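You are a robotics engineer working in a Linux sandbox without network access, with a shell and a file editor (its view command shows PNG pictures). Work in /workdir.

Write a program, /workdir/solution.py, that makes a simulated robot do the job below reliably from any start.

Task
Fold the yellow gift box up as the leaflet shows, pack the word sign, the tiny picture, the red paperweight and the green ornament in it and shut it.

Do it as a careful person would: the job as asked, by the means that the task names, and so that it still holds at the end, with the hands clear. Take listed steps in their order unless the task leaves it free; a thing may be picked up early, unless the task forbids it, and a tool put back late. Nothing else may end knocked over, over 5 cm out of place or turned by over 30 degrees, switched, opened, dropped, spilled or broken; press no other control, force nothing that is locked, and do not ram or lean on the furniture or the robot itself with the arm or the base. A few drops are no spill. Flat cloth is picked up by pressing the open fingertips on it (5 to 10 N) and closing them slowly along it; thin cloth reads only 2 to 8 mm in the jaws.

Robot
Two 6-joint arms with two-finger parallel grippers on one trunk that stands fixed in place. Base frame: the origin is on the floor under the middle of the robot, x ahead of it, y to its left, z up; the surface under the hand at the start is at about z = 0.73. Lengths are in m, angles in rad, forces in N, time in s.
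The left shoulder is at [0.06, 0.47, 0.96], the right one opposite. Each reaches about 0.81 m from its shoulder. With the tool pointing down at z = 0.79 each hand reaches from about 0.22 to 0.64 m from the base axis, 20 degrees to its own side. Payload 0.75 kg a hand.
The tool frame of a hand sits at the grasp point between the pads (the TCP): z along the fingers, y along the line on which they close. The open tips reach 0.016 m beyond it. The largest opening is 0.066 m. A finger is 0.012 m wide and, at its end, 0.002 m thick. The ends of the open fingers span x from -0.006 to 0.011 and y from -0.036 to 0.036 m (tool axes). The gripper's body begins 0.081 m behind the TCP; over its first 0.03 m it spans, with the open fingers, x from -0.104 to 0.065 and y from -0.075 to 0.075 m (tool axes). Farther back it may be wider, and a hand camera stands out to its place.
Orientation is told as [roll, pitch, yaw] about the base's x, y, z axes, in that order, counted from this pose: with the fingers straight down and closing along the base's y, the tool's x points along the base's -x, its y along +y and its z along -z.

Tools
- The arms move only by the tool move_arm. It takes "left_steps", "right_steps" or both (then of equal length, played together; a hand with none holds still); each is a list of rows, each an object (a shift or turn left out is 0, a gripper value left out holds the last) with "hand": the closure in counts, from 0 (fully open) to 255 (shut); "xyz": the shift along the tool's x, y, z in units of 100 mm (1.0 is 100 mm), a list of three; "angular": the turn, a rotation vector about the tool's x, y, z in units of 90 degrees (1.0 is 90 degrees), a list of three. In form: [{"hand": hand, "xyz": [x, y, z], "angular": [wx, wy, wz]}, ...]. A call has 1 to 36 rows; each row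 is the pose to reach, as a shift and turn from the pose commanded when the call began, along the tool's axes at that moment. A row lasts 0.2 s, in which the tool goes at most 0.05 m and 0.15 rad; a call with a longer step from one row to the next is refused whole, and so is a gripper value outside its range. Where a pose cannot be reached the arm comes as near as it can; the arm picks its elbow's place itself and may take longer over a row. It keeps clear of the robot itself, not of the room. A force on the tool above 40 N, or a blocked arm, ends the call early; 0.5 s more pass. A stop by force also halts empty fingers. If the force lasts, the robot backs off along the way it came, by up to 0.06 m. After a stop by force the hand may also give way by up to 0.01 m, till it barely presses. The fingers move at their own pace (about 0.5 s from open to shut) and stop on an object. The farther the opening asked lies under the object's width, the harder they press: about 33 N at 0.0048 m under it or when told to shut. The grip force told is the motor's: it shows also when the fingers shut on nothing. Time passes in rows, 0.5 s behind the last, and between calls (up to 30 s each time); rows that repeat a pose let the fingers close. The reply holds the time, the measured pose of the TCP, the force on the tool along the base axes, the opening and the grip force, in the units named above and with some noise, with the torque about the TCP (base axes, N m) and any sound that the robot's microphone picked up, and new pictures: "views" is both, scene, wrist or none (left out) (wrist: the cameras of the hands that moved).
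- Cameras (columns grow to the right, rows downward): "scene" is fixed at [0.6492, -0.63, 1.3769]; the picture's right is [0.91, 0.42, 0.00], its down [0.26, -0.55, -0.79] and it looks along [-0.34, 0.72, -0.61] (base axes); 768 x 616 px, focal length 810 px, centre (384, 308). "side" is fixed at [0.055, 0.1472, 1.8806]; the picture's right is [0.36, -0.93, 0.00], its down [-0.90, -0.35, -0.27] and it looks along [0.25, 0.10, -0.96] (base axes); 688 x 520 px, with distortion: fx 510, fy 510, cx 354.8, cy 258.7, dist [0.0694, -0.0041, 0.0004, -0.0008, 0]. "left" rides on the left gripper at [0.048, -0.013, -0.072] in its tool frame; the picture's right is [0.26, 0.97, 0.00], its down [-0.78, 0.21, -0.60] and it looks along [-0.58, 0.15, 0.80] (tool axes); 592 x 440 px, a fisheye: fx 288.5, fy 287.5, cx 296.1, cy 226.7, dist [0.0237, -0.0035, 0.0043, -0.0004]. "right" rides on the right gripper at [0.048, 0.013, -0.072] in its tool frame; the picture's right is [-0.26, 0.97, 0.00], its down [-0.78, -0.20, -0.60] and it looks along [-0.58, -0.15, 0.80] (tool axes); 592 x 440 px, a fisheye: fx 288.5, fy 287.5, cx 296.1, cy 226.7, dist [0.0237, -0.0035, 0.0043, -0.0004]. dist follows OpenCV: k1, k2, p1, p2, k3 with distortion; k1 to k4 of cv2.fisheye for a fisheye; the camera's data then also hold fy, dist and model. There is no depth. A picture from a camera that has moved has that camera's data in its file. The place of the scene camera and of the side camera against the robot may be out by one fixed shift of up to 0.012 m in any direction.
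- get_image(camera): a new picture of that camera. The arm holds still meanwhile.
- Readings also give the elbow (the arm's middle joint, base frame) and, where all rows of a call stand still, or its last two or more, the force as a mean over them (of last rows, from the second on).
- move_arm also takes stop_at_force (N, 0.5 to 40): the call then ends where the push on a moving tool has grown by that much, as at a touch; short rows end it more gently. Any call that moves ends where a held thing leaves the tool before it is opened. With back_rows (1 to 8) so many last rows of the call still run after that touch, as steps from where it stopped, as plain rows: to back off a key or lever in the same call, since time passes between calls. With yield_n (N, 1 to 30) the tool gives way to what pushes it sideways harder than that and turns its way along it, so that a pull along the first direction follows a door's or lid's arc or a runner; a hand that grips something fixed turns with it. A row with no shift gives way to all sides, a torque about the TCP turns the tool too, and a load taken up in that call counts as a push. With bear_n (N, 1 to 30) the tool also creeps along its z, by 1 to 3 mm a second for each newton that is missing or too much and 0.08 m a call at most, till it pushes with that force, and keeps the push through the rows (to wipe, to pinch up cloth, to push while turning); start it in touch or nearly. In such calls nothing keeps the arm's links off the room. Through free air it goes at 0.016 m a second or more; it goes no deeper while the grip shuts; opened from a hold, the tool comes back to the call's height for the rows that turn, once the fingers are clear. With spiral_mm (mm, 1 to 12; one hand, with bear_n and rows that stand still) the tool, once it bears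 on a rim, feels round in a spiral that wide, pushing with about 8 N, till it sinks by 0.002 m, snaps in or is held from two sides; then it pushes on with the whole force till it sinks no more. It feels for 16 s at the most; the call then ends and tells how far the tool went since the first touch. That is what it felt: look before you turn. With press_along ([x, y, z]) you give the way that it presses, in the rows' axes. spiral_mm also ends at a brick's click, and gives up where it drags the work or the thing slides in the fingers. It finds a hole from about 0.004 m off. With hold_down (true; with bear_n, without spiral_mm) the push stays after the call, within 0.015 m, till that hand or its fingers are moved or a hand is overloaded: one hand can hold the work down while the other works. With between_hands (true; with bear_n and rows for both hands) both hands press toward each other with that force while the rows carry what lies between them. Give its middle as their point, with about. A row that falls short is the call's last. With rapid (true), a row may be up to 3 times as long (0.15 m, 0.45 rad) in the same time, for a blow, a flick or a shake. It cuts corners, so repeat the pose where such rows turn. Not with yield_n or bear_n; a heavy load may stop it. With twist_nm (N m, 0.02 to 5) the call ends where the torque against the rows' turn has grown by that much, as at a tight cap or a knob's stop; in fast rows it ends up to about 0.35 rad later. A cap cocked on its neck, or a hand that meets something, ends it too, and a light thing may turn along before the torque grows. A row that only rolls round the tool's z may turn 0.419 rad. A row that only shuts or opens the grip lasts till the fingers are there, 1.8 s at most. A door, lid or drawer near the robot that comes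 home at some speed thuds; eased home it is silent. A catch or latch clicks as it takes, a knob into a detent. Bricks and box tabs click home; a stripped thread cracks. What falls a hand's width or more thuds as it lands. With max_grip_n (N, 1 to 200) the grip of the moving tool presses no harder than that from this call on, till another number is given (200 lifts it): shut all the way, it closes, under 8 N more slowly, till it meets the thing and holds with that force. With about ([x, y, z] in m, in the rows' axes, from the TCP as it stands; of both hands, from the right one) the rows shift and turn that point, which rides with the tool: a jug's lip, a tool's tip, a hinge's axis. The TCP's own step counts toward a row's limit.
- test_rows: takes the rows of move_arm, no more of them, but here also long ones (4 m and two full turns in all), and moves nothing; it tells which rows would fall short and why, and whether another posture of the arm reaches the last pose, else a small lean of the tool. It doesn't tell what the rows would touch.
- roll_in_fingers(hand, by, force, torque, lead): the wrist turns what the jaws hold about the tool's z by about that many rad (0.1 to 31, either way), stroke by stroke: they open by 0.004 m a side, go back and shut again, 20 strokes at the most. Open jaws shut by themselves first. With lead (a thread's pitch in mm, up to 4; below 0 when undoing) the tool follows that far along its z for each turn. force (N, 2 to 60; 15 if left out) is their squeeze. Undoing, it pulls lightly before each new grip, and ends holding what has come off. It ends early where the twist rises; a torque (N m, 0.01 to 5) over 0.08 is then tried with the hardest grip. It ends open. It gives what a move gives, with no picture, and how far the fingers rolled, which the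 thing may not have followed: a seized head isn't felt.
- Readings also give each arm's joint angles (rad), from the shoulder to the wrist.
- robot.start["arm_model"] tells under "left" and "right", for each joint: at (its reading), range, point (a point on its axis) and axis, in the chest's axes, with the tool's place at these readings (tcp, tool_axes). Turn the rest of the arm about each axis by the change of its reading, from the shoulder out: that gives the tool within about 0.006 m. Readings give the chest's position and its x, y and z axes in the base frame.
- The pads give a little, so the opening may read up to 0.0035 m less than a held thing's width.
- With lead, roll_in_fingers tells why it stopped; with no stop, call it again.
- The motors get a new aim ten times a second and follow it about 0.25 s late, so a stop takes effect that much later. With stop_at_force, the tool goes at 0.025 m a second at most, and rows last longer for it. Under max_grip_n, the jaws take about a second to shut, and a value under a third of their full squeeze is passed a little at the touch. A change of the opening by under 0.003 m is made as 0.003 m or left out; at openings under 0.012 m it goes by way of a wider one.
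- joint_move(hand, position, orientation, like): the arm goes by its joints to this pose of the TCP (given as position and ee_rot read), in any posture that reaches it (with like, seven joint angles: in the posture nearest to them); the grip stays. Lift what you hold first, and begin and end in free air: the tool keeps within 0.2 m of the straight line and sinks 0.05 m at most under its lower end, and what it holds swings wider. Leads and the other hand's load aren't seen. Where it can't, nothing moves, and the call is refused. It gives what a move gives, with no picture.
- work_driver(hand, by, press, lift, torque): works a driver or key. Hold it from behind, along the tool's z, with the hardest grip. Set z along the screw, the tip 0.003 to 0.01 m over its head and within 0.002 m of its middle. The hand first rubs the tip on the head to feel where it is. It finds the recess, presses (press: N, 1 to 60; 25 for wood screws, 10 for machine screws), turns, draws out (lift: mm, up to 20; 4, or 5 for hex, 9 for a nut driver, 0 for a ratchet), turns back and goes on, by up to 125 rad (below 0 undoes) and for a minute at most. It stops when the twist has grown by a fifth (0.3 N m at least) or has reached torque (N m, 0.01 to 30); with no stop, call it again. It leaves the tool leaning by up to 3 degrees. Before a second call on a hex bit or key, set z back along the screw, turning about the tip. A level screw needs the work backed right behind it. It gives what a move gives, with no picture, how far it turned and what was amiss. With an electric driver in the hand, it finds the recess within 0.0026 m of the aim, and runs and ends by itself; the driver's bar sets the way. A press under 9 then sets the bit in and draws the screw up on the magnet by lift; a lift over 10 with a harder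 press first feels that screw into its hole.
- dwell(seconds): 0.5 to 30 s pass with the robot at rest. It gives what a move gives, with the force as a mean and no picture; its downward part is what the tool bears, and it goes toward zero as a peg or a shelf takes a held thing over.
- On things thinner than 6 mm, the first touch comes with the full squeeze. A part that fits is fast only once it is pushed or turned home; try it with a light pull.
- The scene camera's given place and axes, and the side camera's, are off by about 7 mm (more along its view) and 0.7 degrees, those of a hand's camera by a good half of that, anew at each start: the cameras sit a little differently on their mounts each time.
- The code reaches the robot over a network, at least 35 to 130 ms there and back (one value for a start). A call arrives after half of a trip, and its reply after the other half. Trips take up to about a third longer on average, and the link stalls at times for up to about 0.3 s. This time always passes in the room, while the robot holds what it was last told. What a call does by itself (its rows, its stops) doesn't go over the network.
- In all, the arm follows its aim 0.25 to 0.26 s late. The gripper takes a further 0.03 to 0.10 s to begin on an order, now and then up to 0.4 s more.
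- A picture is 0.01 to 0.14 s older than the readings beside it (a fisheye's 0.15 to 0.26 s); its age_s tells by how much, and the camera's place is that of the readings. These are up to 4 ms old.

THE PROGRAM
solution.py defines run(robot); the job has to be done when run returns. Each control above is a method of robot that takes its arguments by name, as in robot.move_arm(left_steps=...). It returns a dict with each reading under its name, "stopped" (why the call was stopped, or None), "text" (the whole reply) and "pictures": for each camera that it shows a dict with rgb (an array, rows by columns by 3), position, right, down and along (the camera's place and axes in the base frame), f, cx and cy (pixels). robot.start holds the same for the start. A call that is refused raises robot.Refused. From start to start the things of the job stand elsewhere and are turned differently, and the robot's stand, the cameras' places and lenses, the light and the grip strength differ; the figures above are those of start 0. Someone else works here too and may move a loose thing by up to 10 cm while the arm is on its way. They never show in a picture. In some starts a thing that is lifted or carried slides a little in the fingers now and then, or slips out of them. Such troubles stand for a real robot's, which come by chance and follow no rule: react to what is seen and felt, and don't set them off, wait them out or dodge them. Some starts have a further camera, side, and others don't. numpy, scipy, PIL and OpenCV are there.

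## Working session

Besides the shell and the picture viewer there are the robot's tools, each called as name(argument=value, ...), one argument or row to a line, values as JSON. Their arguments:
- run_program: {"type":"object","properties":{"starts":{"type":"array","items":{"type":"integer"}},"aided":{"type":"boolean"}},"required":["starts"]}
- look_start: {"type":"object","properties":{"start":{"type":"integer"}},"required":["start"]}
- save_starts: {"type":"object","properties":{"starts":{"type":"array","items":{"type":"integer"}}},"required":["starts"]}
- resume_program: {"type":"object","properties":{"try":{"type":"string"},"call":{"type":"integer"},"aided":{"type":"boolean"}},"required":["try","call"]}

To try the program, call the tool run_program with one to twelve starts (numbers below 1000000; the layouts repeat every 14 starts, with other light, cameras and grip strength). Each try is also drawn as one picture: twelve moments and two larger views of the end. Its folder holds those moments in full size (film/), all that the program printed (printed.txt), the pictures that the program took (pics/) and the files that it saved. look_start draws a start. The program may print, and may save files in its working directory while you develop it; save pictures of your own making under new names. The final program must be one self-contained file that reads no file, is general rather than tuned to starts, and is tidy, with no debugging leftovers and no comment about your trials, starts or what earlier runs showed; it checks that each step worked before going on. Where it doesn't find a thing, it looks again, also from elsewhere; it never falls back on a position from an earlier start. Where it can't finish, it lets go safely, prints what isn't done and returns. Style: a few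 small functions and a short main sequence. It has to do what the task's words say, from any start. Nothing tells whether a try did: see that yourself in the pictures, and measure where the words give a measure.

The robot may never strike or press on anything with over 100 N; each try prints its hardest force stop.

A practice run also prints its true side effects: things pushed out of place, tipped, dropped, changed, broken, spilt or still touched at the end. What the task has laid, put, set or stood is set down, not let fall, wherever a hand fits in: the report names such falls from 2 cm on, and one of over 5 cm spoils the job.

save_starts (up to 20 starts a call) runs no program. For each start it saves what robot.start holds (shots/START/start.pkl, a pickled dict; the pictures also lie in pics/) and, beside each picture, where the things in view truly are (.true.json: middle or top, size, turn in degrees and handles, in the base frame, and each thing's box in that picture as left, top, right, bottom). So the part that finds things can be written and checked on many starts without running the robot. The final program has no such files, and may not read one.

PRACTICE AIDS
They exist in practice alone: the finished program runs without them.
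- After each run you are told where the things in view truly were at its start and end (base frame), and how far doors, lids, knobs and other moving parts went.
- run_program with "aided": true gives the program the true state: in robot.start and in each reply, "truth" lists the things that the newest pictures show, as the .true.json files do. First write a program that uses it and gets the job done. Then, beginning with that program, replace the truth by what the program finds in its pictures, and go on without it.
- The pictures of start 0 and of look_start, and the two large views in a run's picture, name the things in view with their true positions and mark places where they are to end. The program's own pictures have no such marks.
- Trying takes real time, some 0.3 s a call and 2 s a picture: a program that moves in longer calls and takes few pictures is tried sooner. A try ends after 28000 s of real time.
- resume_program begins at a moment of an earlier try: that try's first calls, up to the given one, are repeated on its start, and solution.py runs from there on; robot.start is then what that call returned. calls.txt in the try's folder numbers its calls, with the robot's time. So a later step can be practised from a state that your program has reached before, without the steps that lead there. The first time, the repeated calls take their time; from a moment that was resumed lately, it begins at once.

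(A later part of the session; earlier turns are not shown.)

```bash
cd /workdir; cat src/p1.py src/p2.py src/p3.py
```

```text
"""Folds the gift box as its leaflet shows, packs the four gifts in it and shuts it.

Poses are 4x4 matrices in the base frame, in m. Points on the box, the gifts and the fingers are in mm,
and crease angles in degrees. The box's frame lies under the middle of its base, with y towards the lid.
"""
import re
from collections import namedtuple
from contextlib import suppress
from itertools import product

import cv2
import numpy as np
from numpy.linalg import inv, norm
from scipy.ndimage import distance_transform_edt, gaussian_filter, gaussian_filter1d, map_coordinates, maximum_filter1d
from scipy.spatial import cKDTree
from scipy.spatial.transform import Rotation

X, Y, Z = np.eye(3)
TABLE = 0.73


class Trouble(Exception):
    """Something did not go as planned."""


# ---------------------------------------------------------------- geometry

def sin(degrees):
    return np.sin(np.radians(degrees))


def cos(degrees):
    return np.cos(np.radians(degrees))


def unit(v):
    return np.asarray(v, float) / norm(v)


def turn(axis, degrees):
    """The rotation about a unit axis."""
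    K = np.array([[0, -axis[2], axis[1]], [axis[2], 0, -axis[0]], [-axis[1], axis[0], 0]])
    return np.eye(3) + sin(degrees) * K + (1 - cos(degrees)) * K @ K


def rotvec(R):
    return Rotation.from_matrix(R).as_rotvec()


def pose(position, axes=np.eye(3)):
    T = np.eye(4)
    T[:3, :3], T[:3, 3] = axes, position
    return T


def twist(six):
    return pose(six[:3], Rotation.from_rotvec(six[3:]).as_matrix())


def apply(T, points):
    return np.asarray(points) @ T[:3, :3].T + T[:3, 3]


def moved(T, mm):
    return pose(np.asarray(mm) / 1000) @ T


def backed(T, mm):
    """The tool's pose drawn back along its fingers."""
    return moved(T, -T[:3, 2] * mm)


def blend(A, B, share):
    step = Rotation.from_rotvec(share * rotvec(A[:3, :3].T @ B[:3, :3])).as_matrix()
    return pose(A[:3, 3] * (1 - share) + B[:3, 3] * share, A[:3, :3] @ step)


def gap(A, B):
    """The distance (m) and the angle (rad) between two poses."""
    return norm(A[:3, 3] - B[:3, 3]), norm(rotvec(A[:3, :3].T @ B[:3, :3]))


def aim(fingers, back):
    """Tool axes with the fingers along one direction and the hand's bulky side towards another."""
    z = unit(fingers)
    x = -unit(back - (back @ z) * z)
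    return np.array([x, np.cross(z, x), z]).T


def lean(way, tilt, back=None):
    """Tool axes with the fingers tilted from straight down towards a level direction."""
    return aim(unit(way) * sin(tilt) - Z * cos(tilt), way if back is None else back)


def block(*spans, step=12):
    """Points on the faces of a cuboid."""
    axes = [np.linspace(low, high, int((high - low) / step) + 2) for low, high in spans]
    points = np.stack(np.meshgrid(*axes), -1).reshape(-1, 3)
    return points[((points == points.min(0)) | (points == points.max(0))).any(1)]


def cloud(*parts):
    return cKDTree(np.vstack([np.zeros(3), *parts]))


def distance(things, points):
    """How near (mm, 60 at the most) the points come to a cloud."""
    return min(things.query(points, distance_upper_bound=0.06)[0].min(), 0.06) * 1000


class Frame:
    """A frame that lies on the table."""

    def __init__(self, x, y, yaw):
        self.x, self.y, self.yaw = x, y, yaw
        self.T = pose([x, y, TABLE], turn(Z, yaw))

    def point(self, mm):
        return apply(self.T, np.asarray(mm) / 1000)

    def way(self, v):
        return self.T[:3, :3] @ v

    def local(self, points):
        return apply(inv(self.T), points) * 1000

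    def tool(self, mm, axes, finger):
        """The tool's pose, with these axes, that puts a point of the fingers at a point of the frame."""
        return self.T @ pose((np.asarray(mm) - axes @ finger) / 1000, axes)


# ---------------------------------------------------------------- the arms

HANDS = {'left': -1, 'right': 1}
DOWN = np.diag([-1.0, 1, -1])
OPEN = 66
TIP = np.array([0, 0, 16.0])
LIMITS = np.array([[-3.04, 3.04], [-1.8, 1.22], [0.45, 3.1], [-3.04, 3.04], [0.03, 2.19], [-3.04, 3.04]])
STIFFNESS = np.array([70, 280, 330, 32, 130, 30.0])  # N m per rad
# How far the joints stay behind their orders (rad), as a constant and per m of reach.
SAG = np.array([[0, 22, -13, 0, 8, 0], [0, -60, 35, 0, -20, 0]]) / 1000
DEADBAND = np.array([[1.4, 3.5, 7.5, 3.7, 3.2, 1.5], [0, 23, 0, 0, 0, 0]]) / 1000
# The robot's own shelf lies behind this x and below this z.
SHELF = 0.175, 0.85
FINGER = np.array([(x * (6 + 21 * min(t, 1)), y, 16 - 64 * t) for t in np.arange(0, 1.45, 0.12)
                   for x in (-1, 0, 1) for y in (4 * min(t, 1), 2 + 26 * min(t, 1))])
PALM = np.vstack([block((-22, 18), (-77, 77), (-100, -75)), block((-40, 22), (-32, 32), (-230, -100), step=16),
                  block((-120, -40), (-23, 23), (-140, -96), step=16), block((18, 65), (-22, 22), (-95, -70), step=16)])
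FOREARM = np.array([(cos(a), sin(a)) for a in range(0, 360, 45)]) * 0.03


def wrapped(angle):
    return (angle + np.pi) % (2 * np.pi) - np.pi


def toe(axes, across=0.0):
    """The lowest point of the shut fingertips, or of the one whose inner face is that far from the middle."""
    return np.array([-6 * np.clip(axes[2, 0] * 20, -1, 1), across or -2 * np.clip(axes[2, 1] * 5, -1, 1), 16])


def fingertip(axes, way, opening):
    """The tip of the finger that lies towards a direction."""
    return np.array([0, opening / 2 * np.sign(axes[:, 1] @ way), 16])


class Arm:
    """One arm: its shape, its errors, where it is, and what it must be told to get somewhere."""

    def __init__(self, name, reply):
        self.name, self.side = name, HANDS[name]
        self.shoulder = np.array([0.06, -0.47 * self.side, 0.96])
        self.offset, self.mount = np.zeros((2, 6))  # errors of the joints' readings and of the camera's place
        self.bias, self.sag, self.heading, self.load = np.zeros((4, 6))
        self.read(reply)
        self.command, self.goal, self.grip, self.astray = self.reading, self.q, OPEN, False

    def read(self, reply):
        name = self.name
        self.reading = pose(reply[name + '_position'], Rotation.from_euler('xyz', reply[name + '_ee_rot']).as_matrix() @ DOWN)
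        self.opening, self.force = reply[name + '_opening'] * 1000, norm(reply[name + '_wrist_force'])
        self.q = np.delete(reply[name + '_joint angles'], 2)
        try:
            finer = self.joints(self.reading, self.q)
        except Trouble:
            return
        if np.abs(finer - self.q).max() < 0.01:
            self.q = finer

    def chain(self, q):
        """The tool's pose at these joint angles, a point on each joint's axis, and the axes."""
        place, R, points, axes = self.shoulder, np.eye(3), [], []
        roll = Z * self.side
        for axis, angle, link in zip((roll, Y, Y, roll, Y, roll), np.degrees(q), (0 * Z, X * 0.06 + Z * 0.3, Z * 0.3, 0 * Z, 0 * Z, Z * 0.2)):
            points.append(place)
            axes.append(R @ axis)
            R = R @ turn(axis, angle)
            place = place + R @ link
        return pose(place, R), np.array(points), np.array(axes)

    def joints(self, T, near=None):
        """The joint angles that give a pose."""
        wrist = T[:3, 3] - 0.2 * T[:3, 2] - self.shoulder
        far, upper, bend = norm(wrist), np.hypot(0.06, 0.3), np.arctan2(0.06, 0.3)
        if far > upper + 0.299:
            raise Trouble('the %s hand does not reach' % self.name)
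        swing = np.arctan2(wrist[1], wrist[0])
        lift = np.arctan2(norm(wrist[:2]), wrist[2]) - np.arccos((upper ** 2 + far ** 2 - 0.09) / (2 * upper * far)) - bend
        elbow = np.pi - np.arccos((upper ** 2 + 0.09 - far ** 2) / (0.6 * upper)) + bend
        M = (turn(Z, np.degrees(swing)) @ turn(Y, np.degrees(lift + elbow))).T @ T[:3, :3]
        first, pitch, last = np.arctan2(M[1, 2], M[0, 2]), np.arccos(np.clip(M[2, 2], -1, 1)), np.arctan2(M[2, 1], -M[2, 0])
        postures = [np.array([self.side * swing, lift, elbow, self.side * wrapped(first + flip), pitch * np.cos(flip),
                              self.side * wrapped(last + flip)]) for flip in (0, np.pi)]
        return postures[0] if near is None else min(postures, key=lambda q: np.abs(wrapped(q - near)).sum())

    @property
    def pose(self):
        return self.chain(self.q + self.offset)[0]

    def point(self, finger):
        return apply(self.pose, np.asarray(finger) / 1000)

    def hull(self, q=None, opening=None):
        """Points on both fingers, the palm and the forearm; as they stand now, unless told otherwise."""
        T, points, axes = self.chain(self.q + self.offset if q is None else q)
        finger = FINGER + Y * (self.opening if opening is None else opening) / 2
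        forearm = np.linspace(points[2], points[3], 14)[:, None] + FOREARM @ [axes[2], np.cross(axes[2], axes[3])]
        return [apply(T, part / 1000) for part in (finger, finger * (1, -1, 1), PALM)] + [forearm.reshape(-1, 3)]

    def sweep(self, poses, opening):
        """The arm's hulls at the poses, and the room (mm) left to its limits, the table and the shelf."""
        try:
            Q = np.array([self.joints(T) for T in poses])
        except Trouble:
            return None, -np.inf
        slack = min((Q - LIMITS[:, 0]).min(), (LIMITS[:, 1] - Q).min(), 1.5 - np.abs(np.diff(Q, axis=0)).max(initial=0))
        if slack < 0:
            return None, -np.inf
        hulls = np.array([np.vstack(self.hull(q, opening)) for q in Q])
        shelf = np.maximum(hulls[..., 0] - SHELF[0], hulls[..., 2] - SHELF[1]).min()
        return hulls, min(slack * 150, shelf * 1000, (hulls[:, 2 * len(FINGER):, 2].min() - TABLE) * 1000)

    def orders(self, poses, forces=None, finger=TIP):
        """Joint orders that take the true tool through the poses while a point of the fingers exerts the forces."""
        q, before, orders = self.q if forces is None else self.goal, self.load, []
        for i, T in enumerate(poses):
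            last, q = q, self.joints(T, q + self.offset) - self.offset
            _, points, axes = self.chain(q)
            if forces is None:
                self.load = before * max(0, 1 - (i + 1) / min(3, len(poses)))
            else:
                self.load = np.cross(axes, apply(T, finger / 1000) - points) @ forces[i] / STIFFNESS
            reach = np.array([1, norm((points[4] - points[0])[:2])])
            self.heading = np.clip(self.heading + (q - last) / 0.0012, -1, 1)
            self.sag = reach @ SAG + self.bias
            orders.append(q + self.load + self.sag + self.heading * (reach @ DEADBAND))
        self.goal = q
        return orders

    def row(self, T):
        step = inv(self.command) @ T
        return dict(hand=int(round(255 * (1 - self.grip / OPEN))), xyz=(step[:3, 3] * 10).tolist(),
                    angular=(rotvec(step[:3, :3]) / (np.pi / 2)).tolist())


class Rig:
    """Moves both arms."""

    def __init__(self, robot):
        self.robot, self.heard, self.slipped = robot, '', False
        self.left, self.right = self.arms = [Arm(name, robot.start) for name in HANDS]

    def other(self, arm):
        return self.right if arm is self.left else self.left

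    def call(self, control, **arguments):
        try:
            reply = getattr(self.robot, control)(**arguments)
        except self.robot.Refused as refusal:
            raise Trouble('a move was refused: %s' % refusal)
        self.heard += ' '.join(re.findall('heard: .*', reply['text']))
        if control != 'get_image':
            for arm in self.arms:
                arm.read(reply)
        return reply

    def play(self, orders, **options):
        """Sends joint orders, {arm: [q, ...]}, as rows."""
        rows, last = [], {arm: arm.command for arm in orders}
        for i in range(max(map(len, orders.values()))):
            new = {arm: arm.chain(Q[min(i, len(Q) - 1)])[0] for arm, Q in orders.items()}
            count = int(max(max(np.divide(gap(last[arm], new[arm]), (0.048, 0.145))) for arm in orders)) + 1
            rows += [{arm: blend(last[arm], new[arm], (k + 1) / count) for arm in orders} for k in range(count)]
            last = new
        while rows:
            sent, rows = rows[:36], rows[36:]
            reply = self.call('move_arm', **{arm.name + '_steps': [arm.row(row[arm]) for row in sent] for arm in orders}, **options)
            for arm in orders:
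                arm.command = sent[-1][arm]
            rows = self.unplayed(reply, sent) + rows

    def unplayed(self, reply, sent):
        """The rows that are to be sent again because a call ended early."""
        if 'out of reach' in reply['text']:
            for arm in sent[0]:
                arm.command, arm.load, arm.astray = arm.chain(arm.q + arm.sag)[0], np.zeros(6), True
            raise Trouble('a hand fell short')
        if not reply['stopped']:
            return []
        for arm in self.arms:
            if arm in sent[0]:
                arm.command, arm.load = arm.reading, np.zeros(6)
            else:
                arm.astray = True
        if 'left the tool' not in reply['stopped']:
            raise Trouble('a hand was stopped by force')
        self.slipped = True
        rest = sent[int(re.search(r'row (\d+)', reply['stopped']).group(1)) - 1:]
        return [{arm: blend(arm.command, T, share) for arm, T in rest[0].items()} for share in (0.33, 0.67)] + rest

    def go(self, arm, *poses, step=15, grip=None, rest=1, free=True, **options):
        """Moves along straight lines, step mm to a row. Where the hand ends free, the miss corrects later orders."""
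        path = [arm.pose]
        for T in poses:
            last = path[-1]
            count = max(1, int(np.ceil(max(np.divide(gap(last, T), (step / 1000, min(0.1, step * 0.008)))) - 1e-6)))
            path += [blend(last, T, (i + 1) / count) for i in range(count)]
        if step > 6:
            path[-1:] = [blend(*path[-2:], share) for share in (0.6, 0.9, 1)]
        if grip is not None:
            arm.grip = min(grip, OPEN)
        start, Q = arm.q, arm.orders(path[1:])
        self.play({arm: Q + Q[-1:] * rest}, **options)
        miss = arm.goal - arm.q
        if free and rest and np.abs(miss).max() < 0.03:
            arm.bias = arm.bias + miss * np.where(np.abs(arm.q - start) > 0.004, 0.45, 0.15)

    def bear(self, arm, poses, forces, finger=TIP, **options):
        """Moves a row to a pose, with the forces."""
        Q = arm.orders(poses, forces, finger)
        self.play({arm: Q + Q[-1:]}, **options)

    def regain(self, arm):
        """Gives an arm whose command is in doubt a known one again."""
        arm.astray = False
        self.call('joint_move', hand=arm.name, position=arm.command[:3, 3].tolist(), like=np.insert(arm.q, 2, 0).tolist(),
                  orientation=Rotation.from_matrix(arm.command[:3, :3] @ DOWN).as_euler('xyz').tolist())

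    def wait(self, seconds):
        self.call('dwell', seconds=seconds)


class Strut:
    """A hand that keeps its place along one direction by pushing as hard as that takes."""

    def __init__(self, arm, finger, way):
        self.arm, self.finger, self.way, self.force, self.target = arm, finger, way, 0.0, None

    def orders(self, T, extra=0):
        self.target = apply(T, self.finger / 1000)
        return self.arm.orders([T] * 3, [self.way * self.force + extra] * 3, self.finger)

    def learn(self):
        _, points, axes = self.arm.chain(self.arm.q)
        place = self.arm.point(self.finger)
        give = ((np.cross(axes, place - points) @ self.way) ** 2 / STIFFNESS).sum()
        self.force = np.clip(self.force + 0.8 * ((self.target - place) @ self.way) / give, 0, 14)


# ---------------------------------------------------------------- the box

CARD = 3.0
Panel = namedtuple('Panel', 'parent crease way outline')


def make_panels():
    """The flat blank: each panel's parent, a point of its crease, the way it extends from there, and its outline."""
    middle = {
        'base': (None, (0, 0), Y, [(85.5, -70.6), (85.5, 70.6)]),
        'front': ('base', (0, -70.6), -Y, [(85.5, -70.6), (85.5, -109.5)]),
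        'top': ('front', (0, -109.5), -Y, [(82.5, -109.5), (82.3, -116.4)]),
        'inner': ('top', (0, -116.4), -Y, [(82.3, -116.4), (81.3, -154.9), (65.5, -154.9), (63, -157.4), (31.5, -157.4), (29, -154.9)]),
        'back': ('base', (0, 70.6), Y, [(85.5, 70.6), (85.5, 109.7)]),
        'lid': ('back', (0, 109.7), Y, [(81.2, 109.7), (81.2, 241)]),
        'tuck': ('lid', (0, 241), Y, [(76.2, 241), (65.3, 273)])}
    paired = {
        'side': ('base', (85.5, 0), X, [(85.5, -67.2), (125, -67.2), (125, 67.2), (85.5, 67.2)]),
        'front ear': ('%s side', (0, -67.2), -Y, [(88.5, -67.2), (88.5, -117.9), (113.6, -117.9), (123, -97), (123, -67.2)]),
        'back ear': ('%s side', (0, 67.2), Y, [(88.5, 67.2), (88.5, 114.4), (113.2, 114.4), (123, 94), (123, 67.2)]),
        'wing': ('lid', (81.2, 0), X, [(81.2, 115), (90.8, 118.5), (100.1, 128.2), (107.1, 139.4), (112.5, 151.5), (112.5, 223.4), (81.2, 235.7)])}
    panels = {name: Panel(parent, np.array([*crease, CARD / 2]), way, np.array(half + [(-x, y) for x, y in half[::-1]]))
              for name, (parent, crease, way, half) in middle.items()}
    for (hand, s), (name, (parent, crease, way, outline)) in product(HANDS.items(), paired.items()):
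        panels[hand + ' ' + name] = Panel(parent.replace('%s', hand), np.array([*crease, CARD / 2]) * (s, 1, 1), way * (s, 1, 1),
                                          np.array(outline) * (s, 1))
    return panels


PANELS = make_panels()
NAMES = list(PANELS)
SIDES = 'right side', 'left side'


def make_edges():
    """Points on all edges of both faces: their panel, place, direction, way into the panel, and crease (-1 on a cut edge)."""
    rows = []
    for name, panel in PANELS.items():
        spin = np.sign(cv2.contourArea(np.float32(panel.outline), True))
        for a, b in zip(panel.outline, np.roll(panel.outline, -1, 0)):
            along = np.r_[unit(b - a), 0]
            for p in np.linspace(a, b, 2 * int(np.ceil(norm(b - a) / 4)) + 1)[1::2]:
                joined = [other for other in NAMES if other != name
                          and cv2.pointPolygonTest(np.float32(PANELS[other].outline), tuple(p), True) > -0.2]
                crease = NAMES.index(name if joined[0] == panel.parent else joined[0]) if joined else -1
                rows += [(NAMES.index(name), (*p, z), along, spin * np.cross(Z, along), crease) for z in (0, CARD)]
    return [np.array(column) for column in zip(*rows)]


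OWNER, FLAT, ALONG, INWARD, CREASE = make_edges()
STENCILS = [cv2.erode(cv2.fillPoly(np.zeros((600, 600), np.uint8), [np.int32((panel.outline + 300) * 8 + 0.5)], 1, shift=3),
                      np.ones((2, 2), np.uint8)) for panel in PANELS.values()]


def folded(angles):
    """Where each panel is (mm, box frame) at these crease angles."""
    places = {'base': np.eye(4)}
    for name in NAMES[1:]:
        parent, crease, way, _ = PANELS[name]
        R = turn(np.cross(way, Z), angles.get(name, 0))
        places[name] = places[parent] @ pose(crease - R @ crease, R)
    return places


def side_of(name):
    return HANDS.get(name.split()[0], 0)


class Box(Frame):
    """Where the box lies and how far each of its creases is folded."""

    def __init__(self, x, y, yaw, angles):
        super().__init__(x, y, yaw)
        self.angles = {**dict.fromkeys(NAMES, 0), **angles}

    def bent(self, angles):
        return Box(self.x, self.y, self.yaw, {**self.angles, **angles})

    def at(self, x, y, yaw):
        return Box(x, y, yaw, self.angles)

    def edges(self, shift=0.0):
        """The edge points, shifted along their edges, and which of them show as edges."""
        places = np.array(list(folded(self.angles).values()))[OWNER]
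        bend = np.array([self.angles[name] for name in NAMES] + [0])[CREASE]
        flat = FLAT + shift * ALONG + INWARD * (FLAT[:, 2] / 2 * np.tan(np.radians(np.clip(bend, 0, 120)) / 2))[:, None]
        return self.point(np.einsum('nij,nj->ni', places[:, :3, :3], flat) + places[:, :3, 3]), (CREASE < 0) | (bend > 25)

    def faces(self):
        """The outlines of both faces of each panel."""
        return [self.point(apply(M, np.insert(panel.outline, 2, z, 1)))
                for M, panel in zip(folded(self.angles).values(), PANELS.values()) for z in (0, CARD)]

    def standing(self, spared=()):
        """Points on what stands up from the table, leaving out the spared panels."""
        points = self.edges()[0]
        return points[(points[:, 2] > TABLE + 0.012) & ~np.isin(OWNER, [NAMES.index(name) for name in spared])]

    def in_sight(self, eye, points):
        """Which of the points no panel hides from the eye."""
        seen = np.ones(len(points), bool)
        for M, stencil in zip(folded(self.angles).values(), STENCILS):
            start, ends = apply(inv(M), self.local(points)), apply(inv(M), self.local(eye))
            t = (CARD / 2 - start[:, 2]) / (ends[2] - start[:, 2] + 1e-9)
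            u, v = np.clip((start + t[:, None] * (ends - start))[:, :2] + 300.5, 0, 599).astype(int).T
            seen &= ~((t > 0) & (t < 1) & (stencil[v, u] > 0))
        return seen

    def tipped(self, y, degrees):
        """The move that tips the box about its line at y, so that the other end rises."""
        T = self.T @ pose(Y * y / 1000)
        return T @ pose(0, turn(X, -np.sign(y) * degrees)) @ inv(T)


class Flap:
    """A flap whose parent lies on the table, seen at one place along its crease."""

    def __init__(self, name, along):
        panel = PANELS[name]
        self.inward, self.along = -panel.way, np.abs(np.cross(Z, panel.way))
        self.crease = panel.crease + self.along * along
        self.length = ((panel.outline - panel.crease[:2]) @ panel.way[:2]).max()

    def out(self, angle):
        """The way from the crease to the free edge."""
        return Z * sin(angle) - self.inward * cos(angle)

    def under(self, angle, radius):
        """A point of the face that lay on the table."""
        return self.crease + self.out(angle) * radius - self.out(angle + 90) * CARD / 2
```

```bash
cd /workdir; cat src/p4.py src/p5.py
```

```text
# ---------------------------------------------------------------- seeing the box

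def sample(image, uv, outside=0.0):
    if image.ndim == 3:
        return np.stack([sample(layer, uv, outside) for layer in np.moveaxis(image, -1, 0)], -1)
    return map_coordinates(image, [uv[..., 1], uv[..., 0]], order=1, cval=outside)


def painted(shape, polygons):
    image = np.zeros(shape, np.uint8)
    for polygon in polygons:
        cv2.fillPoly(image, [np.int32(np.clip(polygon, -3e3, 3e3) * 8 + 0.5)], 1, shift=3)
    return image


def convex(points):
    return cv2.convexHull(np.float32(points))[:, 0]


def square(size):
    return np.ones((size, size), np.uint8)


class View:
    """A picture. In it, card is 1 on yellow card, -1 off it and 0 where it is too dark; clear is 0 on the robot's hands."""

    def __init__(self, picture, arms, arm=None):
        self.picture, self.arm = picture, arm
        u, _, v = np.linalg.svd(np.array([picture['right'], picture['down'], picture['along']]).T)
        self.told = pose(picture['position'], u @ v)
        if arm:
            self.q, self.held = arm.q, inv(arm.reading) @ self.told
        self.smooth = gaussian_filter(np.float32(picture['rgb']), (0.7, 0.7, 0))
        self.mark_hands(arms)
        self.mark_card()
        self.mark_tones()

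    def camera(self, errors=None):
        if not self.arm:
            return self.told
        offset, mount = (self.arm.offset, self.arm.mount) if errors is None else errors
        return self.arm.chain(self.q + offset)[0] @ twist(mount) @ self.held

    def project(self, points, camera=None):
        x, y, z = np.moveaxis(apply(inv(self.camera() if camera is None else camera), points), -1, 0)
        picture, k = self.picture, self.picture.get('dist')
        if picture.get('model') == 'fisheye':
            r = np.hypot(x, y) + 1e-12
            angle = np.minimum(np.arctan2(r, z), 1.75)
            u, v = np.array([x, y]) * angle * np.polyval([*k[::-1], 1], angle ** 2) / r
        else:
            u, v = np.array([x, y]) / np.maximum(z, 1e-3)
            if k is not None:
                u, v = np.array([u, v]) * np.polyval([k[4], k[1], k[0], 1], np.minimum(u * u + v * v, 2))
        return np.stack([picture['cx'] + picture['f'] * u, picture['cy'] + picture.get('fy', picture['f']) * v], -1)

    def mark_hands(self, arms):
        ahead = inv(self.camera())
        parts = [part[apply(ahead, part)[:, 2] > 0.005] for arm in arms for part in arm.hull()[:2 if arm is self.arm else 4]]
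        hidden = painted(self.smooth.shape[:2], [convex(self.project(part)) for part in parts if len(part)])
        self.clear = 1.0 - cv2.dilate(hidden, square(13))

    def mark_card(self):
        red, green, blue = np.moveaxis(self.smooth + 8, -1, 0)
        self.yellow, warm = np.log(green / blue), np.log(red / green)
        tint = self.yellow - warm
        bright = tint[green > 0.75 * np.percentile(green, 90)]
        wood = np.median(np.r_[0.1, bright[(bright > 0) & (bright < 0.27)]])
        card = np.median(np.r_[0.6, bright[bright > wood + 0.12]])
        self.card = np.where((tint > wood + np.clip(0.45 * (card - wood), 0.07, 0.22)) & (warm > -0.1), 1.0, -1.0) * (green > 62)
        near = cv2.dilate(np.uint8(self.card > 0), square(11)) * self.clear
        light = np.log(self.smooth + 20)
        self.slopes = [np.stack(np.gradient(layer)[::-1], -1) * near[..., None]
                       for layer in (light[..., 1] / 0.025, (light[..., 1] - light[..., 2]) / 0.02)]

    def mark_tones(self):
        """Redness, blueness and brightness, with the table's wood as the standard."""
        red, green, blue = np.moveaxis(np.log(self.smooth + 12), -1, 0)
        tones = np.stack([red - green, blue - green, green], -1)
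        wood = (self.card < 0) & (red > blue) & (np.abs(red - green - 0.1) < 0.2)
        wood &= green >= np.median(np.r_[0, green[wood]])
        self.tones = tones - np.median(np.vstack([tones[wood], (0.14, -0.2, 5.3)]), 0) + (0.14, -0.2, 0)

    def outline(self):
        """Points on the outline of the card, and their outward normals."""
        slope = np.stack(np.gradient(self.yellow)[::-1], -1)
        size = norm(slope, axis=-1)
        v, u = np.nonzero((size > 0.02) & (self.card != 0))
        p, n, peak = np.c_[u, v], -slope[v, u] / size[v, u, None], size[v, u]
        before, after = sample(size, p - n), sample(size, p + n)
        keep = (peak >= before) & (peak > after) & (sample(self.card, p - 3 * n) > 0.9)
        keep &= (sample(self.card, p + 3 * n) < -0.9) & (sample(self.card, p + 5 * n) < -0.9)
        p = p + n * (0.5 * (before - after) / np.minimum(before - 2 * peak + after, -1e-6))[:, None]
        return p[keep][::3], n[keep][::3]

    def cover(self, box):
        return painted(self.card.shape, [self.project(face) for face in box.faces()]).astype(float)

    def edges(self, box):
        """The edge points of the box that should show: their numbers, pixels and normals."""
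        points, real = box.edges()
        uv = self.project(points)
        along = self.project(box.edges(1.0)[0]) - uv
        size = norm(along, axis=1)
        index = np.nonzero(real & box.in_sight(self.camera()[:3, 3], points) & (sample(self.clear, uv) > 0.5) & (size > 0.15))[0]
        return index, uv[index], along[index, ::-1] * (1, -1) / size[index, None]

    def evidence(self, uv, normals, reach):
        """How much each pixel along the normals looks like an edge, from 0 to 1."""
        line = uv[:, None] + np.arange(-reach, reach + 1)[:, None] * normals[:, None]
        size = np.sqrt(sum((sample(slope, line) * normals[:, None]).sum(-1) ** 2 for slope in self.slopes))
        return (size / np.hypot(1, maximum_filter1d(size, 7))) ** 2

    def support(self, box):
        """How much the picture bears out each edge point that should show, from 0 to 1."""
        return self.evidence(*self.edges(box)[1:], 4)[:, 3:6].max(1)


def ground(cell):
    x, y = np.meshgrid(np.arange(-0.1, 0.95, cell), np.arange(-0.65, 0.75, cell))
    return np.stack([x, y, np.full_like(x, TABLE)], -1)


def search(box, views, yaws):
    """The place, anywhere on the table, where the box best covers the card in the views."""
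    grid, best = ground(0.005), (-np.inf, box)
    seen = [np.float32(sample(view.card * view.clear, view.project(grid))) for view in views]
    for yaw in yaws:
        score, faces = 0, box.at(box.x, box.y, yaw).faces()
        for view, card in zip(views, seen):
            eye = view.camera()[:3, 3]
            shadows = [eye + (face - eye) * (TABLE - eye[2]) / np.minimum(face[:, 2:] - eye[2], -0.03) for face in faces]
            shape = painted((131, 131), [(shadow[:, :2] - (box.x, box.y)) / 0.005 + 65 for shadow in shadows])
            score = score + cv2.filter2D(card, -1, np.float32(shape), borderType=cv2.BORDER_CONSTANT)
        if score.max() > best[0]:
            best = score.max(), box.at(*grid.reshape(-1, 3)[score.argmax(), :2], yaw)
    return best[1]


def pair_outlines(box, view, found, radius):
    """Matches points found on the card's outline with edge points of the box: their numbers, the pixels and the normals."""
    index, uv, normals = view.edges(box)
    cover = view.cover(box)
    ahead, behind = (sample(cover, uv + s * normals, 1) for s in (2, -2))
    outer = (np.minimum(ahead, behind) < 0.3) & (np.abs(ahead - behind) > 0.5)
    normals = (normals * np.sign(behind - ahead)[:, None])[outer]
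    reach = 2.5 * radius + 8
    miss, k = cKDTree(np.c_[uv[outer], normals * reach]).query(np.c_[found[0], found[1] * reach])
    return index[outer][k[miss < reach]], found[0][miss < reach], normals[k[miss < reach]]


def calibrate(box, views, arms, radii):
    """Fits the flat blank's place and the arms' errors to its outline in the views. Gives it and the share of points that fit."""
    sigma = np.r_[0.01, 0.01, 3, ([0.01, 0.02, 0.02, 0.04, 0.04, 0.04] + [0.004] * 3 + [0.007] * 3) * len(arms)]
    mean = np.r_[box.x, box.y, box.yaw, np.zeros(12 * len(arms))]
    x = np.r_[0, 0, 0, np.ravel([(arm.offset, arm.mount) for arm in arms])] / sigma
    outlines = [view.outline() for view in views]

    def unpack(x):
        values = mean + x * sigma
        return box.at(*values[:3]), dict(zip(arms, values[3:].reshape(-1, 2, 6)))

    def misses(x):
        blank, errors = unpack(x)
        points = blank.edges()[0]
        return np.concatenate([((view.project(points[index], view.camera(errors[view.arm])) - uv) * normals).sum(1)
                               for view, (index, uv, normals) in zip(views, pairs)])

    for radius in radii:
        pairs = [pair_outlines(unpack(x)[0], view, found, radius) for view, found in zip(views, outlines)]
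        for _ in range(3):
            r = misses(x)
            J = np.array([misses(x + 1e-3 * step) - r for step in np.eye(len(x))]).T / 1e-3
            weight = 1 / (1 + (2 * r / radius) ** 2) / (1.5 * radius) ** 2
            x = x - np.linalg.solve(J.T @ (J * weight[:, None]) + np.eye(len(x)), J.T @ (weight * r) + x)
        for arm, errors in unpack(x)[1].items():
            arm.offset, arm.mount = errors
    good = np.abs(misses(x)) < 1.5
    return unpack(x)[0], good.sum() / max(len(good), 100 * len(views))


def track(box, views, creases=(), spreads=(1, 0.5, 0.15)):
    """The place near the box's, and the angles of these creases, that put its edges best on those in the views."""
    sigma = np.r_[0.012, 0.012, 3, [12] * len(creases)]
    mean = np.r_[box.x, box.y, box.yaw, [box.angles[name] for name in creases]]
    x, random = np.zeros(len(sigma)), np.random.default_rng(0)

    def made(x):
        values = mean + x * sigma
        return box.at(*values[:3]).bent(dict(zip(creases, values[3:])))

    for spread in spreads:
        reach, nudged = int(8 + 50 * spread), np.array([made(x + 0.02 * step).edges()[0] for step in np.eye(len(x))])
        shown = [(view, *view.edges(made(x))) for view in views]
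        J = np.hstack([((view.project(nudged[:, index]) - uv) * normals).sum(-1) / 0.02 for view, index, uv, normals in shown])
        evidence = np.vstack([view.evidence(uv, normals, reach) for view, _, uv, normals in shown])
        centre, scatter = np.zeros(len(x)), np.eye(len(x)) * spread ** 2
        for blur in np.geomspace(max(5 * spread, 1), 0.7, 7):
            steps = random.multivariate_normal(centre, scatter, 600)
            table = np.pad(gaussian_filter1d(evidence, blur), ((0, 0), (1, 1)))
            score = table[np.arange(len(table)), np.clip(steps @ J + reach + 1.5, 0, 2 * reach + 2).astype(int)].sum(1)
            best = steps[np.argsort(2 / blur * ((x + steps) ** 2).sum(1) - score)[:40]]
            centre, scatter = best.mean(0), np.cov(best.T) * 1.3 + 1e-6 * np.eye(len(x))
        x = x + centre
    return made(x)


def agreement(box, views):
    """How well the box explains the views: its edges lie on edges, and it covers the card."""
    return sum((view.support(box) - 0.4).sum() + (view.cover(box) * view.card * view.clear).sum() / 120 for view in views)


def certainty(box, views):
    """The share of the box's edges that the views bear out."""
    support = np.concatenate([view.support(box) for view in views])
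    return support.sum() / max(len(support), 200)


def recognise(box, views, likely):
    """The box's place near where it was, and the angles of some creases, which have likely values, as the views show them."""
    box = track(box, views)
    for _ in range(3):
        before = box
        for name, values in likely.items():
            angles = np.r_[box.angles[name], max(min(values) - 55, -90 if 'ear' in name else -15):min(max(values) + 40, 125):5]
            box = box.bent({name: max(angles, key=lambda a: agreement(box.bent({name: a}), views) - np.abs(a - values).min() / 6)})
        box = track(box, views, list(likely), (0.5, 0.15))
        if gap(before.T, box.T)[0] < 0.003:
            break
    return box


class Table:
    """The table from above: its top, the board with the gifts, and points on that and on anything tall."""

    def __init__(self, views):
        self.grid, layers = ground(0.005), []
        for view in views:
            uv, rays = view.project(self.grid), apply(inv(view.camera()), self.grid)
            shown = (sample(view.clear, uv) > 0.5) & (rays[..., 2] > 0.42 * norm(rays, axis=-1))
            layers.append(np.ma.array(sample(view.tones, uv), mask=np.dstack([~shown] * 3)))
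        _, blue, light = np.moveaxis(np.ma.median(np.ma.stack(layers), 0).filled(-9), -1, 0)
        top = max(self.patches((blue < -0.12) & (light > -0.6)), key=np.count_nonzero, default=light > -9)
        inside = (self.depth(top) > 7) & (self.grid[..., 0] > SHELF[0] + 0.03)
        tall = self.patches(inside & (blue > -0.12) & (light > -0.35))
        board = min(self.patches(inside & (light < -0.4)), key=lambda patch: abs(patch.sum() - 1700), default=top & False)
        self.margin, self.free, self.board = self.depth(top), -self.depth(np.any([board, *tall], 0)), self.grid[board]
        self.low = [self.board + Z * 0.008, self.grid[self.depth(board) > 17] + Z * 0.033]
        self.tall = [self.grid[patch & (self.depth(patch) < 6)][::2] + Z * z for patch in tall for z in np.arange(0, 0.33, 0.012)]

    @staticmethod
    def patches(mask):
        """The larger connected parts of a mask, filled out to convex ones."""
        count, labels = cv2.connectedComponents(cv2.morphologyEx(np.uint8(mask), cv2.MORPH_OPEN, square(3)))
        parts = [np.argwhere(labels == k)[:, ::-1] for k in range(1, count)]
        return [painted(mask.shape, [convex(part)]) > 0 for part in parts if len(part) > 150]

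    @staticmethod
    def depth(patch):
        """How far (mm) each cell lies inside a patch; below zero outside it."""
        return 5 * (distance_transform_edt(patch) - distance_transform_edt(~patch))

    def room_for(self, box):
        """The room (mm) that the box has there, from the table's edge, the things on it and the shelf."""
        corners = box.point(np.insert(PANELS['base'].outline, 2, 0, 1))
        rooms = [sample(layer, (points - self.grid[0, 0])[:, :2] / 0.005).min() for layer, points in ((self.margin, corners), (self.free, box.edges()[0]))]
        return min(*rooms, (box.standing()[:, 0].min(initial=1) - SHELF[0] + 0.015) * 1000)


# ---------------------------------------------------------------- seeing the gifts

Gift = namedtuple('Gift', 'length width height symmetry slot parts')
TONES = dict(red=(0.77, -0.09, -0.98), green=(-0.44, -0.37, -0.39), blue=(-0.18, 0.26, -0.59), white=(0.05, -0.08, -0.15),
             brown=(0.21, -0.15, -0.97), black=(-0.1, -0.13, -0.88), tan=(0.22, -0.33, -0.44), shade=(0.22, -0.31, -0.81))
BOARD = 9.0


def lump(colour, x, y, foot, top, low, high, corners=4):
    """A part of a gift: its colour and its corners, from its half sizes at the foot and at the top."""
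    angles = np.arange(0.5, corners) * 360 / corners
    ring = np.c_[cos(angles), sin(angles)] / cos(180 / corners)
    return colour, np.vstack([np.insert(ring * size + (x, y), 2, z, 1) for size, z in ((foot, low), (top, high))])


GIFTS = {
    'word sign': Gift(84, 26, 22, 180, (-21, -31), [lump('brown', 0, 0, (42, 13), (42, 13), 0, 12)]
                      + [lump('white', x, 0, 9, 6.5, 12, 22) for x in (-28.5, -9.5, 9.5, 28.5)]),
    'tiny picture': Gift(52, 52, 19, 180, (-22, 24), [lump('tan', 0, 0, 26, 26, 0, 19), lump('shade', 0, 0, 21, 21, 18, 19)]
                         + [lump('white' if x == y else 'blue', x, y, 8, 6.5, 10, 16) for x, y in product((-9.5, 9.5), repeat=2)]),
    'red paperweight': Gift(36, 36, 24, 90, (45, -26), [lump('red', 0, 0, 18, 13.5, 0, 24)]),
    'green ornament': Gift(46, 46, 22, 15, (36, 28), [lump('green', 0, 0, 23, 23, 0, 12, 24), lump('black', 0, 0, 9, 6.5, 12, 22)])}


class Place(Frame):
    """Where a gift stands, how high (mm) its foot is, and how well a picture bore that out, from 0 to 1."""

    def __init__(self, x, y, yaw=0, floor=BOARD, score=0):
        super().__init__(x, y, yaw)
        self.floor, self.score = floor, score

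    def solid(self, gift):
        """Points on the edges and faces of the gift."""
        return self.point(np.vstack([np.linspace(a, b, 12) for _, corners in gift.parts for a, b in product(corners[::1 + len(corners) // 24], repeat=2)])
                          + Z * self.floor)


def stencil(gift, yaw, eye, cell, half):
    """The gift as it is seen from the eye (mm from its foot): 1 around it, and from 2 on its colours."""
    colours, labels = list(dict(gift.parts)), np.zeros((2 * half + 1,) * 2, np.uint8)
    for colour, corners in gift.parts:
        corners = corners @ turn(Z, yaw).T
        corners = eye + (corners - eye) * (15 - eye[2]) / (corners[:, 2:] - eye[2])
        labels[painted(labels.shape, [convex(corners[:, :2] / cell + half)]) > 0] = 2 + colours.index(colour)
    return labels + ((cv2.distanceTransform(np.uint8(labels == 0), cv2.DIST_L2, 3) * cell <= 6) & (labels == 0))


def match(view, gift, near, reach, cell, yaws):
    """The place within reach (mm) of another where the gift best explains the view, and the tone around it."""
    frame, half, weights = Frame(near.x, near.y, 0), int(64 / cell), (1, 1, 0.25)
    steps = np.arange(-half - int(reach / cell), half + int(reach / cell) + 1) * cell
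    grid = frame.point(np.stack(np.broadcast_arrays(steps, steps[:, None], near.floor + 15), -1))
    uv = view.project(grid)
    shown = sample(view.clear, uv) > 0.5
    tones = sample(view.tones, uv) * shown[..., None]
    image, best = np.float32(np.dstack([tones, tones ** 2 @ weights, shown])), (Place(near.x, near.y), np.zeros(3))
    expected = np.array([TONES[colour] for colour in dict(gift.parts)])[:, None, None]
    for yaw in yaws:
        labels = stencil(gift, yaw, frame.local(view.camera()[:3, 3]) - Z * near.floor, cell, half)
        sums = np.array([cv2.filter2D(image, -1, np.float32(labels == k))[half:-half, half:-half] for k in range(1, len(expected) + 2)])
        counts, whole = sums[..., 4] + 1, sums.sum(0)
        means, size = sums[..., :3] / counts[..., None], counts.sum(0)
        plain = whole[..., :3] ** 2 @ weights / size
        explained = ((means ** 2 @ weights * counts).sum(0) - plain) / (whole[..., 3] - plain + 0.02 * size)
        off = np.min([(((means[1:] - expected * depth) / (0.45, 0.45, 1.2)) ** 2).sum(-1).mean(0) for depth in (1, 0.6)], 0)
        score = explained * np.exp(-off / 2) * np.minimum(1, size / np.count_nonzero(labels) / 0.8)
        at = np.unravel_index(score.argmax(), score.shape)
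        if score[at] > best[0].score:
            best = Place(*grid[half:, half:][at][:2], yaw, near.floor, score[at]), means[0][at]
    return best


def spot_gift(view, gift, near, reach):
    """Finds a gift within reach (mm) of a place. The tone around it tells whether it stands on card, wood or the board."""
    place, (_, blue, light) = match(view, gift, near, reach, 2, range(0, gift.symmetry, 15))
    place.floor = CARD if blue < -0.42 else 0 if light > -0.35 else BOARD
    for reach, cell, step in ((12, 1, 4), (4, 0.5, 1.5)):
        place = match(view, gift, place, reach, cell, place.yaw + step * np.arange(-2, 3))[0]
    return place
```

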